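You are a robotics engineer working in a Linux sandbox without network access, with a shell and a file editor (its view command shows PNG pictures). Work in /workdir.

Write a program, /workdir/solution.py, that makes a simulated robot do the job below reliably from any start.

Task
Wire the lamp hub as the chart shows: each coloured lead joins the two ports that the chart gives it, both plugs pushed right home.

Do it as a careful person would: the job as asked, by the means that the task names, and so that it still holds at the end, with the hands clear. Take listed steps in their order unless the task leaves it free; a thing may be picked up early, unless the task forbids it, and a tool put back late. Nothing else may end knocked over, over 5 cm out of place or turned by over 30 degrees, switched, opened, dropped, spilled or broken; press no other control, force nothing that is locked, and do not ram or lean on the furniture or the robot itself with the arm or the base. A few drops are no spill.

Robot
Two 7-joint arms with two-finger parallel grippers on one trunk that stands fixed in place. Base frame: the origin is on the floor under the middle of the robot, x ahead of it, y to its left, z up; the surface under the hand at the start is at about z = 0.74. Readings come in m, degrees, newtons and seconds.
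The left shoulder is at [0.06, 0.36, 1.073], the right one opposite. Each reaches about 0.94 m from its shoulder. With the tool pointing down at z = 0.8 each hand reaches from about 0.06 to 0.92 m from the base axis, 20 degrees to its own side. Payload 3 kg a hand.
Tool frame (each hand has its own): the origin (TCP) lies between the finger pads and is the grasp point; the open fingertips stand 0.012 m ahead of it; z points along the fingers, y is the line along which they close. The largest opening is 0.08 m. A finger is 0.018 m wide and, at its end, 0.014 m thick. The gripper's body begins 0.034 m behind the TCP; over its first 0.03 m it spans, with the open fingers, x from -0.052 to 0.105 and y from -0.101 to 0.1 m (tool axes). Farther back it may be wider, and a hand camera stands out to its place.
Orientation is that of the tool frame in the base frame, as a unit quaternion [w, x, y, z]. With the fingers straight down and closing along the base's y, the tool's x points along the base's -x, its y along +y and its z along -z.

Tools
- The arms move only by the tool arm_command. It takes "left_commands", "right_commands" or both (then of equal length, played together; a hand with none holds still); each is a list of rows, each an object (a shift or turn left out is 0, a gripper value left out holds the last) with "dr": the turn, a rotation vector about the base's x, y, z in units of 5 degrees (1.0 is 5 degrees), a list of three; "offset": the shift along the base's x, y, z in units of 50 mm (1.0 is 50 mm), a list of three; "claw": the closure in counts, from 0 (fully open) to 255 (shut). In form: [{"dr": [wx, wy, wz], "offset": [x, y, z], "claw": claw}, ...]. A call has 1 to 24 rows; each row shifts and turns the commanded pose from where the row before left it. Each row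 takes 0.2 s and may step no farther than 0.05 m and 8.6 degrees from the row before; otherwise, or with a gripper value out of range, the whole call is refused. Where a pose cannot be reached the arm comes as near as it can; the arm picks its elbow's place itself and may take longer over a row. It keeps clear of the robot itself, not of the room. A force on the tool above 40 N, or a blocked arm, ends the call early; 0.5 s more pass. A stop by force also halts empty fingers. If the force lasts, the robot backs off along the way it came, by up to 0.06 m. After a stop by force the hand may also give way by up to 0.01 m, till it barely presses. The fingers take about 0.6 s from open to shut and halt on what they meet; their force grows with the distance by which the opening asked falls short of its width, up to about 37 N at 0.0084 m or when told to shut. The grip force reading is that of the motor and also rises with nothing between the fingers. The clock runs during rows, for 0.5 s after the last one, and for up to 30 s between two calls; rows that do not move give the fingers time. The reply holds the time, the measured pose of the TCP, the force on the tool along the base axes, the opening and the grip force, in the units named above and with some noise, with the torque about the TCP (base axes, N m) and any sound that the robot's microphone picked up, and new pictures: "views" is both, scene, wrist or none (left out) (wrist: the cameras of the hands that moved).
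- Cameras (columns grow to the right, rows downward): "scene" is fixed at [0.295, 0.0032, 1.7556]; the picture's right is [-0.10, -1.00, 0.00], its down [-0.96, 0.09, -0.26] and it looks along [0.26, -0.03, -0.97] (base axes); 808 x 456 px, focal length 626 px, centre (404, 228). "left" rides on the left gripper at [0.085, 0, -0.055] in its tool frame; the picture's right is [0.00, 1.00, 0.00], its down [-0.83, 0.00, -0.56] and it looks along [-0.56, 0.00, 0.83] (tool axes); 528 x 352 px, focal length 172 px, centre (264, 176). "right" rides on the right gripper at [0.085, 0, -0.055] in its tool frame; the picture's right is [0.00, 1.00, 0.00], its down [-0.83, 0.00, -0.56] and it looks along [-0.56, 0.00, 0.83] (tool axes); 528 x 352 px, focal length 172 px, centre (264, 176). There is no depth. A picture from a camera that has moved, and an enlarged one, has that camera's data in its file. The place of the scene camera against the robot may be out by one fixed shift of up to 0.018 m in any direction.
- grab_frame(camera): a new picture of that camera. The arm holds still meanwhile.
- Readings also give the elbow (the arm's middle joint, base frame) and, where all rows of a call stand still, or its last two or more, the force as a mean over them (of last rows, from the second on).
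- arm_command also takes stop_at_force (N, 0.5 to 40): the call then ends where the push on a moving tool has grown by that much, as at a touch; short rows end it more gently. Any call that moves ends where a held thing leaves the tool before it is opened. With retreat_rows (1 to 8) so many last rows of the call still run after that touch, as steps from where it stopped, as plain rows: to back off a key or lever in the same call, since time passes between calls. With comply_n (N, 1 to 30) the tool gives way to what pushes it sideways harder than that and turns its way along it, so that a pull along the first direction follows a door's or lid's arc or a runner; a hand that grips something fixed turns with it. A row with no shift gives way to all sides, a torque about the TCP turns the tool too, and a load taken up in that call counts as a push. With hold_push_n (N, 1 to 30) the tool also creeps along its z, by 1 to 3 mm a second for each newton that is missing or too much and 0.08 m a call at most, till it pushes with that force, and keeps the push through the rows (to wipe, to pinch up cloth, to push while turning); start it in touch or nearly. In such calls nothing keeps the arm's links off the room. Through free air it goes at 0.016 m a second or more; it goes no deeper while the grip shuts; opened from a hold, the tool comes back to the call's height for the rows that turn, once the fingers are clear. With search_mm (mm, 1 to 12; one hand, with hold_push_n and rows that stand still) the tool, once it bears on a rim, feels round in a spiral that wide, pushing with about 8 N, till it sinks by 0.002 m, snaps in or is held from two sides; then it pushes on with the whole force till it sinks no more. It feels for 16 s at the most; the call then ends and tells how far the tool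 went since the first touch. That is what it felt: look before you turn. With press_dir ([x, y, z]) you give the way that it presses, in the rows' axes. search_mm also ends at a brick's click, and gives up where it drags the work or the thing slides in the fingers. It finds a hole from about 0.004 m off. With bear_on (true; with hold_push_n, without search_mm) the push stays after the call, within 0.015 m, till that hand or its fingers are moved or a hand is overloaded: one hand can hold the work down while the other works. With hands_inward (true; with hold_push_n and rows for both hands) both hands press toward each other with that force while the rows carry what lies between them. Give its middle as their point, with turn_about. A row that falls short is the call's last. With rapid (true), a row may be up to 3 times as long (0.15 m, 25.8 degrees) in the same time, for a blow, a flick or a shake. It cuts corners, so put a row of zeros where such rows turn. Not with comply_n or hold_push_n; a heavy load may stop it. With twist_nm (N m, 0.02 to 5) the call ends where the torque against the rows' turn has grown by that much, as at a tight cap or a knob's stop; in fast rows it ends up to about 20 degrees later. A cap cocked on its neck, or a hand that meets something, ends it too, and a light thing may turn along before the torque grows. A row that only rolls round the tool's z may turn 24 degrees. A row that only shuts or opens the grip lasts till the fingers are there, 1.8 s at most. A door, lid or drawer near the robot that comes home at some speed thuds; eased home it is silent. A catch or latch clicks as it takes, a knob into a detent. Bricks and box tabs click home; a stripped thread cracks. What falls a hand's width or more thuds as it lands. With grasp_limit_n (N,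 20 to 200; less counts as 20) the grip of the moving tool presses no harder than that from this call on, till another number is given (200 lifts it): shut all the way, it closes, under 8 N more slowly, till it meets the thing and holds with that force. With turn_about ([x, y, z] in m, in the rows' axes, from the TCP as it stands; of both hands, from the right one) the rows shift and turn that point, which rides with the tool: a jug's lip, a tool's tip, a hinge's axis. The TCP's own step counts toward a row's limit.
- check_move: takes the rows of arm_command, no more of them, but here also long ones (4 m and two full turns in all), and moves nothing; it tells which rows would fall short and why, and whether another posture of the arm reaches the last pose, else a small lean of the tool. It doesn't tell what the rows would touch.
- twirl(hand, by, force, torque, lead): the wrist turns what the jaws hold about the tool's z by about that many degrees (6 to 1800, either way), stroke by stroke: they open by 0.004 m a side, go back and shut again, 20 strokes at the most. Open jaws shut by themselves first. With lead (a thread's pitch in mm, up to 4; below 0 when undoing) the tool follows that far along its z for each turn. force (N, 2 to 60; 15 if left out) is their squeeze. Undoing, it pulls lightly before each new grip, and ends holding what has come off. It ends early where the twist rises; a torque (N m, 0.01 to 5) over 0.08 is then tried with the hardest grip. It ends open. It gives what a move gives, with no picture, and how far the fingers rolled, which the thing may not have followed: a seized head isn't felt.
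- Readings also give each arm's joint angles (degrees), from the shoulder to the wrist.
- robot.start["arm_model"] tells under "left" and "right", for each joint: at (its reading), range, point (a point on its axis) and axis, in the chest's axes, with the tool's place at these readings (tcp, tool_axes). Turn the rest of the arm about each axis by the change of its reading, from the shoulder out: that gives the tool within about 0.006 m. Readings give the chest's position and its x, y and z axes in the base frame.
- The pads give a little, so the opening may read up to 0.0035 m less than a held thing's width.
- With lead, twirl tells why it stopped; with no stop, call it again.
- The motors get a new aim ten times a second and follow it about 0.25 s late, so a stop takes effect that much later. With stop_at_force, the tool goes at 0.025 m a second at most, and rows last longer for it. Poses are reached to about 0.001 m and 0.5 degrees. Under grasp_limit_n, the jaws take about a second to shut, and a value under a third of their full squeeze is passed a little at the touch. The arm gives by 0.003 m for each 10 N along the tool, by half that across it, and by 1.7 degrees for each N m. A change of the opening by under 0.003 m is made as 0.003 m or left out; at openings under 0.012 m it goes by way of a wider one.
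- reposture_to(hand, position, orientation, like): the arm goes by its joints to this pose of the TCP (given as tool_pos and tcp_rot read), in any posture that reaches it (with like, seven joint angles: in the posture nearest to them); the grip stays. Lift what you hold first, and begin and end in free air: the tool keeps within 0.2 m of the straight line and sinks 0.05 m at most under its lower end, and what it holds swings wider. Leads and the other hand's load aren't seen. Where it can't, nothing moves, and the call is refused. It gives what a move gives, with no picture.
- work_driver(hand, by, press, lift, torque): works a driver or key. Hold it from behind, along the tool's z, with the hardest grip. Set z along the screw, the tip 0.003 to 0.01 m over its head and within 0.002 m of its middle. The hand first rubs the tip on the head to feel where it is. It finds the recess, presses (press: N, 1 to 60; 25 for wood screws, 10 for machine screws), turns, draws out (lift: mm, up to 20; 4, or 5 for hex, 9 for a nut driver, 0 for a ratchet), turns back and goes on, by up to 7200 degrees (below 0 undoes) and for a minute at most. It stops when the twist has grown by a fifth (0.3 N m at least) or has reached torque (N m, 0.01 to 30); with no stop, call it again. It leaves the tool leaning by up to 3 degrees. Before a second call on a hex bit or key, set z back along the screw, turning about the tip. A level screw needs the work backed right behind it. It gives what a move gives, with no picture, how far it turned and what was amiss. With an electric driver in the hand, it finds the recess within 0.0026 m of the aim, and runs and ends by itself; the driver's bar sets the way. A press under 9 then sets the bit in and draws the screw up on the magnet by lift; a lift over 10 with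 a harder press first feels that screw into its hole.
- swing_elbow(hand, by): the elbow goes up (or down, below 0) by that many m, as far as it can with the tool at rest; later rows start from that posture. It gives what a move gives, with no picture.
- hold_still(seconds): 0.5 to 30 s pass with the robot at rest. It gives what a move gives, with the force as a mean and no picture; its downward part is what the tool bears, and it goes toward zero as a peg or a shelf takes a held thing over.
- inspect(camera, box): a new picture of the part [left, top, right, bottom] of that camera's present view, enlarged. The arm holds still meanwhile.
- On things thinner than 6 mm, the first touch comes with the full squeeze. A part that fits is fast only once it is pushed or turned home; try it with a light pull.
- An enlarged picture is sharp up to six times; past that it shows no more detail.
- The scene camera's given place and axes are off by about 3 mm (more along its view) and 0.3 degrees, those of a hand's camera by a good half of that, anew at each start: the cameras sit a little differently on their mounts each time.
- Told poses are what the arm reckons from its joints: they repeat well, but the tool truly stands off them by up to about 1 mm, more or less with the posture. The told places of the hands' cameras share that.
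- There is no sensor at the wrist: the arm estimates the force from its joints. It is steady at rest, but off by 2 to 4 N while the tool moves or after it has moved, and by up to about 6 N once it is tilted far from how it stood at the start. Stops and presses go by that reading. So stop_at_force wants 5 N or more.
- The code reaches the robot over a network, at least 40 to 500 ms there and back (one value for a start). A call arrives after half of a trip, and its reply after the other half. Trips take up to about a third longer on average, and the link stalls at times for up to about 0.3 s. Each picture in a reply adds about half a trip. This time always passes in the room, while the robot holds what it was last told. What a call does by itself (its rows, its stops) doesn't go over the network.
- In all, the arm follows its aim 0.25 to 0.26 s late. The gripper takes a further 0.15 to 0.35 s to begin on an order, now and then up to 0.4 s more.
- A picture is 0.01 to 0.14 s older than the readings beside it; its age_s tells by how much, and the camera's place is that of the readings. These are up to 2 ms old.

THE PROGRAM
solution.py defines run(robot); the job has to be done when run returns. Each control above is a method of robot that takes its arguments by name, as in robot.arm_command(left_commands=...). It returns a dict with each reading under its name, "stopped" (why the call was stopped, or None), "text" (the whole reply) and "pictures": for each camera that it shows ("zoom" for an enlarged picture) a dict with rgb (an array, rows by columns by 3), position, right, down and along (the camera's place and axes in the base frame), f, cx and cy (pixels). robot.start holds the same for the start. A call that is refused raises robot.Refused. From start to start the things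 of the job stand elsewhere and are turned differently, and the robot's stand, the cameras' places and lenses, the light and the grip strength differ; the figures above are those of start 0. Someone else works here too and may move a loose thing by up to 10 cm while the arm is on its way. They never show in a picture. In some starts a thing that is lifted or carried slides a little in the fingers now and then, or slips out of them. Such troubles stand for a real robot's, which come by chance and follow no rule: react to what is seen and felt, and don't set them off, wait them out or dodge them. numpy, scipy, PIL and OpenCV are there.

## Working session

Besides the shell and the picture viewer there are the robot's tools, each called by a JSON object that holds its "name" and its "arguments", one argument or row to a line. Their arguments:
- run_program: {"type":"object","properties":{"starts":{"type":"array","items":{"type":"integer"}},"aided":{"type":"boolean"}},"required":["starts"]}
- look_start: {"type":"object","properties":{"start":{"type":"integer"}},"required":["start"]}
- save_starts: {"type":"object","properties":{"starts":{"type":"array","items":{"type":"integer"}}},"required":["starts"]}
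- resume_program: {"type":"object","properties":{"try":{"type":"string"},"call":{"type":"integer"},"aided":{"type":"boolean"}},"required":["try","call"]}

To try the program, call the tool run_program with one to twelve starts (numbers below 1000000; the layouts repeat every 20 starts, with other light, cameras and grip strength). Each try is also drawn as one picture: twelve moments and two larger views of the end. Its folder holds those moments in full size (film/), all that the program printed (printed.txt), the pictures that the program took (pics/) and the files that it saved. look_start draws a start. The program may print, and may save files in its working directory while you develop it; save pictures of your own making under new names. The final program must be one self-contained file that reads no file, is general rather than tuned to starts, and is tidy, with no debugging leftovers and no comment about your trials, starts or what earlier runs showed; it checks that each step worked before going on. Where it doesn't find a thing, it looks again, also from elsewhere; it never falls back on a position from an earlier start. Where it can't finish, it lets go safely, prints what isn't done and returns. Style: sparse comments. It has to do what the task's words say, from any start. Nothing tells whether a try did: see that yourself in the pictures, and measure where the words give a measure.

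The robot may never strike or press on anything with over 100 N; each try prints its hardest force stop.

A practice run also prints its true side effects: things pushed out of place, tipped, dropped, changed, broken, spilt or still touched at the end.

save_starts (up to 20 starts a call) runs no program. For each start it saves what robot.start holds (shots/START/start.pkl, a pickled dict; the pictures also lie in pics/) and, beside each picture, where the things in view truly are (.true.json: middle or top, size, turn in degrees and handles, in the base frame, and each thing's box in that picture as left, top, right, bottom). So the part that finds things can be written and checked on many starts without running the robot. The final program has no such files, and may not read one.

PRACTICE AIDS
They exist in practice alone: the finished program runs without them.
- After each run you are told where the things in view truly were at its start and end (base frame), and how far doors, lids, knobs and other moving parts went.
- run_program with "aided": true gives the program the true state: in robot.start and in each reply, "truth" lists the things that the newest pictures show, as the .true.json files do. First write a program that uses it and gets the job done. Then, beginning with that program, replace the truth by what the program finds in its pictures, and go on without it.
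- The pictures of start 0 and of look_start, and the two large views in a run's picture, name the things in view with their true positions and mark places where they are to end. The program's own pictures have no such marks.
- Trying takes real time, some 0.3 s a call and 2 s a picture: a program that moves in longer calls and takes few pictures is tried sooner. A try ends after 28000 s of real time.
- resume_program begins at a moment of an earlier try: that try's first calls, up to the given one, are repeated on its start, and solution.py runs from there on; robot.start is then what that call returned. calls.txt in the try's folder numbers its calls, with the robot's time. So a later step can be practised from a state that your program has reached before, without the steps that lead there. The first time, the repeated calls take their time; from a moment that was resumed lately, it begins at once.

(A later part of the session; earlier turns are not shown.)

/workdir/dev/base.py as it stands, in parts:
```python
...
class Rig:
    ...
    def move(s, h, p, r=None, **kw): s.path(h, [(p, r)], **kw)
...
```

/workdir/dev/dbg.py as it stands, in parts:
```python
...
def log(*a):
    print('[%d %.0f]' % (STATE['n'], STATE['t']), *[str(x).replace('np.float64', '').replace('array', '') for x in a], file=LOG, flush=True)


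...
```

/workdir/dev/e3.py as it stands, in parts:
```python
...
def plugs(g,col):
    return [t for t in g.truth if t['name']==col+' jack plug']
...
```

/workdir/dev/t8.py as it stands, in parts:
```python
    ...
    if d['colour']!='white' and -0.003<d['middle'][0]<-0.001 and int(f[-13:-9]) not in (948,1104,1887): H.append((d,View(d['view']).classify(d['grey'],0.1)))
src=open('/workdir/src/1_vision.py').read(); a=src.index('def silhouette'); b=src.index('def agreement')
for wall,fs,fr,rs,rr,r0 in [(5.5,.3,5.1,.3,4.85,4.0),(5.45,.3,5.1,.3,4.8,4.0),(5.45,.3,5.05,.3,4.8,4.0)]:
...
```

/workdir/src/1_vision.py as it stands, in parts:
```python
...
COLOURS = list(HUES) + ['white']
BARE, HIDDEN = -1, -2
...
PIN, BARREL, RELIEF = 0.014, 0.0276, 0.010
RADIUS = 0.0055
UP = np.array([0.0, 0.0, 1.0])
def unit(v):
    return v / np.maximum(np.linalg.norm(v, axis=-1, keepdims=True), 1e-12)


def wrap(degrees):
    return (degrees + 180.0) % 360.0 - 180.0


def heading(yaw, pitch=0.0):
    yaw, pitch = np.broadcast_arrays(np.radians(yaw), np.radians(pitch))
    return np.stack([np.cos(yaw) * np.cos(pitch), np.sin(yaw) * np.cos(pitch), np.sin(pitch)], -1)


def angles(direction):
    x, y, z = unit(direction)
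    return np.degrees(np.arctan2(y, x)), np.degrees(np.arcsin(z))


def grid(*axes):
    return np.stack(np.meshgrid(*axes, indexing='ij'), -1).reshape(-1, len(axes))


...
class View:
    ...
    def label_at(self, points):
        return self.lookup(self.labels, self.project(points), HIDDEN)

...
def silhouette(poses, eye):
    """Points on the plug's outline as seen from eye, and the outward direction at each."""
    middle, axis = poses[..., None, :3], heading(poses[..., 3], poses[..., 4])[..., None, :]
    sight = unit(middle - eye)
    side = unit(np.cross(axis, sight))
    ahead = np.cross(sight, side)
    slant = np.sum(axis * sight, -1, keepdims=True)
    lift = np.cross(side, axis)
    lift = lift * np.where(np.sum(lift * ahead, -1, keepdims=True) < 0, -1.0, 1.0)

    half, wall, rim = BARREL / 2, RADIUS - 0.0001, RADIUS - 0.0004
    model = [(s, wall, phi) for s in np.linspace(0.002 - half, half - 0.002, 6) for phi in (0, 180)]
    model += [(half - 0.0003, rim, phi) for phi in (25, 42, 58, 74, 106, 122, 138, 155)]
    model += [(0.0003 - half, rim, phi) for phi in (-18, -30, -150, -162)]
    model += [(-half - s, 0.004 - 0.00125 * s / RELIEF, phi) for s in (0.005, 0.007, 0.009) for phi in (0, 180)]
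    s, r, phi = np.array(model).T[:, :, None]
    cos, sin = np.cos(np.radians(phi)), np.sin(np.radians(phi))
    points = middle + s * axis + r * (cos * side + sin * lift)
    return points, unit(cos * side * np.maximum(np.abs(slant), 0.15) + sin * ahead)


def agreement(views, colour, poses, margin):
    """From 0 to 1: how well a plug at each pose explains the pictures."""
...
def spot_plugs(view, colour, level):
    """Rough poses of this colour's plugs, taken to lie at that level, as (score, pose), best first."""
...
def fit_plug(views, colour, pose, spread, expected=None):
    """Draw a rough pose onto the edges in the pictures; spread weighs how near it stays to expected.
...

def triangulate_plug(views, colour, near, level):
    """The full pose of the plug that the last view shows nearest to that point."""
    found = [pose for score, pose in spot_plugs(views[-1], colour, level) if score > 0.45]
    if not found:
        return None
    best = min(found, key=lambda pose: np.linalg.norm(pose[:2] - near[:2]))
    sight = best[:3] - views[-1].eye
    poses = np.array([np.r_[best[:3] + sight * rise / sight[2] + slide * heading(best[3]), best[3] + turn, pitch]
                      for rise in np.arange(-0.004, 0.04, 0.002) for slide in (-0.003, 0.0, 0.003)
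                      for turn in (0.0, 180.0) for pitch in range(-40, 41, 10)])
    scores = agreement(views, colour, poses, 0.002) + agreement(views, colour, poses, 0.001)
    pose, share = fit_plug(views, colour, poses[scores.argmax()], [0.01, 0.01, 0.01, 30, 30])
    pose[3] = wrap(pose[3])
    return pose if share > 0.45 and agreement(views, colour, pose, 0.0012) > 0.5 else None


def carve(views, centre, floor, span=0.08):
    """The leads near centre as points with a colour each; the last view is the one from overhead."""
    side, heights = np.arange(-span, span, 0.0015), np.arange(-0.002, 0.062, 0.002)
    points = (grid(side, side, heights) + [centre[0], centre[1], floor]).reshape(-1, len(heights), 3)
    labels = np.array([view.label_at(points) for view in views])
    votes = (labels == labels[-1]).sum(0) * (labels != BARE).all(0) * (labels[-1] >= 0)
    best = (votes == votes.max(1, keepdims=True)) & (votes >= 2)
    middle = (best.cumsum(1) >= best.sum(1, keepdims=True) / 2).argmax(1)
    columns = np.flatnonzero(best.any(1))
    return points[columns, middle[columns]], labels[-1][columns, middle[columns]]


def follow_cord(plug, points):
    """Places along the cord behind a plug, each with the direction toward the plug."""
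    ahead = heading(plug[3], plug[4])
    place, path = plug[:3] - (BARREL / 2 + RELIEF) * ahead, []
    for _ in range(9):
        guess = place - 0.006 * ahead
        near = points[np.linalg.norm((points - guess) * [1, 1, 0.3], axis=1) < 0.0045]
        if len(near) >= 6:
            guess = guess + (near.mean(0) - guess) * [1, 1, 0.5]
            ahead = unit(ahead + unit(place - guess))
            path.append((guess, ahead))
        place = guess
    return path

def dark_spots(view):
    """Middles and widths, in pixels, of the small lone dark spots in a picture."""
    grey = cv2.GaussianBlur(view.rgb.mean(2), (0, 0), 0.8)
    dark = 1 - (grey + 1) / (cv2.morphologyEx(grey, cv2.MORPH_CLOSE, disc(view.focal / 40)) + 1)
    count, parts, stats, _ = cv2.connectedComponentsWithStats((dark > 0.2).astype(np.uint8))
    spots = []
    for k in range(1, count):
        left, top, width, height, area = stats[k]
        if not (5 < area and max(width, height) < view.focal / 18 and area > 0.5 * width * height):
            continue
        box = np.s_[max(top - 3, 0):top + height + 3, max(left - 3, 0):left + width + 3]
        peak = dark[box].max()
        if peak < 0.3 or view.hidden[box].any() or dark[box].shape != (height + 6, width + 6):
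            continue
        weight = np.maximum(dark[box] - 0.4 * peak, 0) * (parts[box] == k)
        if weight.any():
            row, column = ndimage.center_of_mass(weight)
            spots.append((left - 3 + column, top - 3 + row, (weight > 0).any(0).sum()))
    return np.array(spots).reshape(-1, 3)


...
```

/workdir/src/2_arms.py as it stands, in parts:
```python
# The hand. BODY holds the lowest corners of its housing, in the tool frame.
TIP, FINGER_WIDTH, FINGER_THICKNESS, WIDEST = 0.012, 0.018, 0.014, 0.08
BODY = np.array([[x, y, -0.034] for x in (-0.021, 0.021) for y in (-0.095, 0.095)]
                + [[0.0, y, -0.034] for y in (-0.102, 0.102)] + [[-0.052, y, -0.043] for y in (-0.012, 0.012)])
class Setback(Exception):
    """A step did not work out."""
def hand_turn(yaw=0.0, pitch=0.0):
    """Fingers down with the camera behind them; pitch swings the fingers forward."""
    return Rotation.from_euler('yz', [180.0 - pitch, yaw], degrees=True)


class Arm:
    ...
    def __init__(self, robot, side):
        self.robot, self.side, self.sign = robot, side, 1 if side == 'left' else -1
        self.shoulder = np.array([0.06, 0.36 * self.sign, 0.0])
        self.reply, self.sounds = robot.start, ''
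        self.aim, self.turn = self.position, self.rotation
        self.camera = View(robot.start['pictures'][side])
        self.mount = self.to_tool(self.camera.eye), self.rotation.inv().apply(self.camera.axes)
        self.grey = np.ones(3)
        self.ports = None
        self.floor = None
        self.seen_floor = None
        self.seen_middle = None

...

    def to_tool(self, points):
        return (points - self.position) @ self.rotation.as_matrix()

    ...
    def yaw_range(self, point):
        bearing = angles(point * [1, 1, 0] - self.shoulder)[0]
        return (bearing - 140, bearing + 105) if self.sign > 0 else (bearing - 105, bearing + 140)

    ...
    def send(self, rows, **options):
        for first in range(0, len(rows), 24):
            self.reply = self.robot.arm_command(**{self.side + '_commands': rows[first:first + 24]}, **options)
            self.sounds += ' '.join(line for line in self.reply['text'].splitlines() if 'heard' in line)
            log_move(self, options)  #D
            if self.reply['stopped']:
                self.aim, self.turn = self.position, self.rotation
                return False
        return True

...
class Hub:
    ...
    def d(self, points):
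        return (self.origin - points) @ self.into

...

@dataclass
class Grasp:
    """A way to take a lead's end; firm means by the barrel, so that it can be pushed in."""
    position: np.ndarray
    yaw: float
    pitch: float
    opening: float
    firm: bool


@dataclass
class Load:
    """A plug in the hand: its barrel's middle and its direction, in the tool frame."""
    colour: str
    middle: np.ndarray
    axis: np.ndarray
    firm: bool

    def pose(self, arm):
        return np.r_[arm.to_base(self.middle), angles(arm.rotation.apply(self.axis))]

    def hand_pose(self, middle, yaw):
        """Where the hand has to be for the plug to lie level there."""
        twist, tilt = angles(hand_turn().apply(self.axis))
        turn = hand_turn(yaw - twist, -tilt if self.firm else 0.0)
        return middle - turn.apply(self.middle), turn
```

```bash
cd /workdir && cp -r src /tmp/src_008 && mkdir -p old && cp -r src old/src_008 && python - <<'EOF'
p='src/1_vision.py'; s=open(p).read()
def rep(a,b,new):
    global s
    i=s.index(a); j=s.index(b,i); s=s[:i]+new+s[j:]
rep("    half, wall, rim =","    s, r, phi",'''    half = BARREL / 2
    model = [(s, RADIUS, phi) for s in np.linspace(0.002 - half, half - 0.002, 6) for phi in (0, 180)]
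    model += [(half - 0.0003, RADIUS - 0.0004, phi) for phi in (25, 42, 58, 74, 106, 122, 138, 155)]
    model += [(0.0003 - half, RADIUS - 0.00065, phi) for phi in (-18, -30, -150, -162)]
    model += [(-half - s, 0.004 - 0.00125 * s / RELIEF, phi) for s in (0.005, 0.007, 0.009) for phi in (0, 180)]
''')
rep("def triangulate_plug","def dark_spots",'''def triangulate_plug(views, colour, near, level):
    """The full pose of the plug that the views show nearest to that point, or None."""
    guesses = []
    for view in views:
        for _, seed in spot_plugs(view, colour, level):
            sight = seed[:3] - view.eye
            poses = np.array([np.r_[seed[:3] + sight * rise / sight[2] + slide * heading(seed[3]), seed[3] + turn, pitch]
                              for rise in np.arange(-0.004, 0.04, 0.002) for slide in (-0.003, 0.0, 0.003)
                              for turn in (0.0, 180.0) for pitch in range(-50, 51, 10)])
            scores = agreement(views, colour, poses, 0.002) + agreement(views, colour, poses, 0.001)
            best = poses[scores.argmax()]
            guesses.append((scores.max() - 20 * max(np.linalg.norm(best[:2] - near[:2]) - 0.012, 0), best))
    for _, guess in sorted(guesses, key=lambda item: -item[0])[:2]:
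        pose, share = fit_plug(views, colour, guess, [0.01, 0.01, 0.01, 30, 30])
        if share > 0.45 and agreement(views, colour, pose, 0.0012) > 0.5:
            pose[3] = wrap(pose[3])
            return pose
    return None


def carve(views, centre, floor, span=0.08):
    """The leads near centre, as the points that two of three views agree on, with a colour each."""
    side, heights = np.arange(-span, span, 0.0015), np.arange(-0.002, 0.048, 0.002)
    space = (grid(side, side, heights) + [centre[0], centre[1], floor]).reshape(-1, len(heights), 3)
    labels = np.sort([view.label_at(space) for view in views], 0)
    votes = (labels == labels[1]).sum(0) * (labels != BARE).all(0)
    points, colours = [], []
    for colour in range(len(COLOURS)):
        own = votes * (labels[1] == colour)
        best = (own == own.max(1, keepdims=True)) & (own >= 2)
        columns = np.flatnonzero(best.any(1))
        middle = (best[columns].cumsum(1) >= best[columns].sum(1, keepdims=True) / 2).argmax(1)
        points.append(space[columns, middle])
        colours += [colour] * len(columns)
    return np.concatenate(points), np.array(colours)


def follow_cord(plug, points):
    """Places along the cord behind a plug, each with the direction toward the plug."""
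    ahead = heading(plug[3], plug[4])
    place, path = plug[:3] - (BARREL / 2 + RELIEF) * ahead, []
    for _ in range(14):
        guess = place - 0.006 * ahead
        near = points[np.linalg.norm((points - guess) * [1, 1, 0.3], axis=1) < 0.0045]
        if len(near) >= 6:
            guess = guess + (near.mean(0) - guess) * [1, 1, 0.5]
            ahead = unit(ahead + unit(place - guess))
            path.append((guess, ahead))
        place = guess
    return path


''')
open(p,'w').write(s)

p='src/2_arms.py'; s=open(p).read()
s=s.replace("TIP, FINGER_WIDTH, FINGER_THICKNESS, WIDEST = 0.012, 0.018, 0.014, 0.08","TIP, FINGER_WIDTH, FINGER_THICKNESS, FINGER_FLARE, WIDEST = 0.012, 0.018, 0.014, 0.012, 0.08")
s=s.replace("""        self.reply, self.sounds = robot.start, ''
        self.aim, self.turn = self.position, self.rotation
""","""        self.reply, self.sounds = robot.start, ''
        self.aim, self.turn = self.position, self.rotation
        self.bearing = False
""")
s=s.replace('''    def to_tool(self''','''    def rest(self):
        """Take the pose where the hand is for the pose it was told."""
        self.aim, self.turn = self.position, self.rotation

    def to_tool(self''',1)
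s=s.replace("""            if self.reply['stopped']:
                self.aim, self.turn = self.position, self.rotation
""","""            if self.reply['stopped']:
                self.rest()
""")
s=s.replace("""                return
            self.aim, self.turn = self.position, self.rotation
""","""                return
            self.rest()
""")
rep("@dataclass\nclass Grasp","    def pose(self",'''@dataclass
class Grasp:
    """A way to take a lead's end: by its 'cord', by its 'barrel', or 'firm', which is fit for pushing it in."""
    position: np.ndarray
    yaw: float
    pitch: float
    opening: float
    kind: str


@dataclass
class Load:
    """A plug in the hand: its barrel's middle and its direction, in the tool frame."""
    colour: str
    middle: np.ndarray
    axis: np.ndarray
    kind: str

''')
s=s.replace("turn = hand_turn(yaw - twist, -tilt if self.firm else 0.0)","turn = hand_turn(yaw - twist, -tilt if self.kind == 'firm' else 0.0)")
open(p,'w').write(s)
EOF
cat > src/3_plan.py <<'EOF'


BOX_HEIGHT = 0.067
LONGEST_SPAN = 0.33


def excess(value, scale):
    return (np.maximum(value, 0) / scale) ** 2


def wiring_order(hub, takes, plugs):
    """The leads in the order in which those already wired cover the rest least."""
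    ports = {colour: hub.places[[c == colour for c in takes]] for colour in plugs}
    cover = dict.fromkeys(itertools.permutations(plugs, 2), 0.0)
    for over, under in cover:
        for pose, goal in zip(plugs[under], ports[under]):
            u = hub.u(pose[:3])
            inside = np.clip(1 + min(ports[over][0] - u, u - ports[over][1]) / 0.03, 0, 1)
            cover[over, under] += inside * (0.3 + abs(goal - u))
    return min(itertools.permutations(plugs), key=lambda order: sum(map(cover.get, itertools.combinations(order, 2))))


class Room:
    """What it costs to lay a plug down at each place on the board: most near other leads."""

    def __init__(self, hub, views, floor, ignored=None):
        us, ds = np.arange(hub.places[-1] - 0.1, hub.places[0] + 0.1, 0.002), np.arange(0.07, 0.29, 0.002)
        points = hub.points(us, ds, [floor + 0.003]).reshape(len(us), len(ds), 3)
        labels = np.array([view.label_at(points) for view in views])
        taken = ((labels >= 0) & (labels != ignored)).any(0) | (labels == HIDDEN).all(0)
        clearance = ndimage.distance_transform_edt(~taken) * 0.002
        cost = excess(0.034 - clearance, 0.009) + excess(ds - 0.13, 0.08)
        inner = np.s_[20:-20, 24:-24]
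        self.points, self.cost = points[inner], cost[inner]

    def best(self, extra_cost):
        return self.points[np.unravel_index((self.cost + extra_cost(self.points)).argmin(), self.cost.shape)]

    def spots(self):
        """The best place in each strip from the hub to the front, and its cost."""
        strips = [np.s_[first:first + 15] for first in range(0, len(self.cost), 15)]
        best = [np.unravel_index(self.cost[strip].argmin(), self.cost[strip].shape) for strip in strips]
        return (np.array([self.points[strip][at] for strip, at in zip(strips, best)]),
                np.array([self.cost[strip][at] for strip, at in zip(strips, best)]))


def holding_costs(hub, helper, port):
    """For the box top over each port: how ill it serves the helper to hold the hub while that port is plugged."""
    apart = (hub.places - hub.places[port]) * helper.sign
    return np.where(apart > 0.245, apart / 0.3 + helper.strain(hub.ports - 0.04 * hub.into), np.inf)


def rank_moves(hub, arms, ends, ports, loose, room):
    """Every next move for one lead as (cost, end, arm, target), cheapest first.

    End 0 is the left one. A target is a free spot, or None for that end's port. The ends are walked
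    along the board in turn, never past each other and never so far apart that the cord pulls."""
    spots, spot_costs = room.spots()
    nodes = [np.r_[[end], spots, [hub.ports[port] - BARREL / 2 * hub.into]] for end, port in zip(ends, ports)]
    steps = []
    for points, port, free in zip(nodes, ports, loose):
        strain = np.array([arm.strain(points) for arm in arms])
        arrival = [np.r_[np.inf, spot_costs, min(holding_costs(hub, helper, port).min() - 0.8, 6)] for helper in arms[::-1]]
        way = np.linalg.norm(points[:, None] - points, axis=-1)
        step = 1 + way + strain[:, :, None] + (strain + arrival)[:, None, :]
        step[:, :, :-1] += np.where(way[:, :-1] < 0.04, np.inf, 0)
        step[:, -1] = np.inf
        step[:, 0] += 0 if free else np.inf
        steps.append(step)

    span = np.linalg.norm((nodes[0][:, None] - nodes[1])[..., :2], axis=-1)
    ahead = hub.u(nodes[0])[:, None] - hub.u(nodes[1])
    margin = np.r_[0.0, [0.025] * len(spots), 0.0]
    pulls = []
    for moved, (spans, leads) in enumerate([(span, ahead), (span.T, ahead.T)]):
        lying = np.r_[[loose[1 - moved]], [True] * len(spots), [False]]
        weight = np.where(hub.d(nodes[1 - moved]) < 0.1, 1.5, 0.7)
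        pulls.append(lying * (weight * excess(spans - 0.15, 0.15) + excess(0.09 - spans, 0.03) + 5.0 * (leads < 0.015 + margin))
                     + excess(spans + margin / 2 - LONGEST_SPAN, 0.008))

    rest = np.full(span.shape, np.inf)
    rest[-1 if loose[0] else 0, -1 if loose[1] else 0] = 0
    for _ in range(10):
        rest = np.minimum(rest, (steps[0].min(0)[:, :, None] + (pulls[0] + rest)[None]).min(1))
        rest = np.minimum(rest, (steps[1].min(0)[:, :, None] + (pulls[1] + rest.T)[None]).min(1).T)
    moves = [(steps[end][k, 0, j] + pulls[end][j, 0] + (rest.T if end else rest)[j, 0], end, arm, target)
             for end in (0, 1) for k, arm in enumerate(arms) for j, target in enumerate([*spots, None], 1)]
    return sorted((move for move in moves if np.isfinite(move[0])), key=lambda move: move[0])


def clears_boxes(hub, position, turn, floor):
    corners = position + turn.apply(BODY)
    low = corners[:, 2] < floor + BOX_HEIGHT + 0.003
    return hub.d(position) > 0.03 and (hub.d(corners[low]) > 0.004).all()


def crowding(hub, points, tip, yaw, pitch, opening):
    """How badly the fingers run into these points on their way down to tip.

    They come down shut and open just above their goal, so a cord that hangs higher is pushed
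    aside, as far as it can bend that near to its port."""
    offsets = points - tip
    rise = offsets[:, 2]
    along, across = offsets @ heading(yaw), np.abs(offsets @ heading(yaw + 90))
    along = np.maximum(along, -along - np.maximum(rise, 0) * np.tan(np.radians(pitch)))
    spread = opening / 2 + FINGER_FLARE * np.clip(rise / 0.036, 0, 1)
    spread -= (rise > 0.017) * np.clip(1.3 * (hub.d(points) - BARREL - RELIEF), 0, spread)
    inside = np.minimum(FINGER_WIDTH / 2 - along, FINGER_THICKNESS + spread - across)
    return 5 * (np.clip(inside[rise > -0.004] / 0.003 + 0.9, 0, 1) ** 2).sum()


def choose_grasp(hub, arm, plug, points, own, failed):
    """The grasp that keeps the fingers clearest of the other leads, seen as points; own marks this lead's."""
    axis, cord = heading(plug[3], plug[4]), follow_cord(plug, points[own])
    spine = np.array([plug[:3] + s * axis for s in np.arange(-BARREL / 2 - RELIEF - 0.006, BARREL / 2, 0.002)]
                     + [place for place, _ in cord])
    tip = plug[:3] + (BARREL + PIN) / 2 * axis
    mine = own & (np.linalg.norm((points[:, None] - spine)[..., :2], axis=-1).min(1) < RADIUS + 0.003)
    points = points[~mine & (np.linalg.norm(points - tip, axis=1) > PIN / 2)]

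    holds = [(plug[:3] + s * axis, plug[3], RADIUS, cost)
             for s, cost in ((-0.002, 0), (0.001, 1), (-0.005, 0.5), (-0.008, 3), (-0.011, 9))]
    holds += [(place, angles(ahead)[0], 0.002, 28 + k) for k, (place, ahead) in enumerate(cord[:-1]) if k > 0]
    gaps = [0.005] if arm.seen_middle is None else [0.005, 0.0025]
    best, lowest = None, np.inf
    for (centre, yaw, radius, cost), twist, flip, lean in itertools.product(
            holds, (0, 8, -8, 15, -15, 22, -22, 35, -35), (0, 180), (0, 15)):
        straight = not flip and abs(twist) < 25 and abs(plug[4]) < 20
        kind = 'cord' if radius < RADIUS else 'firm' if straight else 'barrel'
        yaw, pitch = wrap(yaw + twist + flip), lean + (kind == 'firm') * np.clip(plug[4], 0, 15)
        turn = hand_turn(yaw, pitch)
        fingers = turn.apply(UP)
        height = max(centre[2] - arm.seen_floor - 0.007, 0.0007 + FINGER_WIDTH / 2 * np.sin(np.radians(pitch)))
        tip = centre + fingers * (arm.seen_floor + height - centre[2]) / fingers[2]
        position = tip - TIP * fingers + (arm.floor - arm.seen_floor) * UP
        cost += 6 * (twist / 22) ** 2 + lean / 5 + 20 * (kind == 'barrel') + 3 * bool(flip)
        cost += sum(30 for other in failed if np.linalg.norm(other - position) < 0.012)
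        low, high = arm.yaw_range(position)
        if cost > lowest or not low < yaw < high or not clears_boxes(hub, position, turn, arm.floor):
            continue
        half = (radius + FINGER_WIDTH / 2 * np.sin(np.radians(abs(twist)))) / np.cos(np.radians(twist))
        lowest_edge = tip - FINGER_WIDTH / 2 * np.sin(np.radians(pitch)) * UP
        for left, right in itertools.product(gaps, repeat=2):
            shift, opening = (left - right) / 2 * heading(yaw + 90), 2 * half + left + right
            total = cost + (0.01 - left - right) / 0.002 + crowding(hub, points, lowest_edge + shift, yaw, pitch, opening)
            if total < lowest:
                best, lowest = Grasp(position + shift, yaw, pitch, opening, kind), total
    log('grasp', best, 'cost %.1f' % lowest, 'cord', len(cord), 'd %.3f' % hub.d(plug[:3]))  #D
    if best is None:
        raise Setback('there is no room to take a plug')
    return best
EOF
```

```text
(no output)
```

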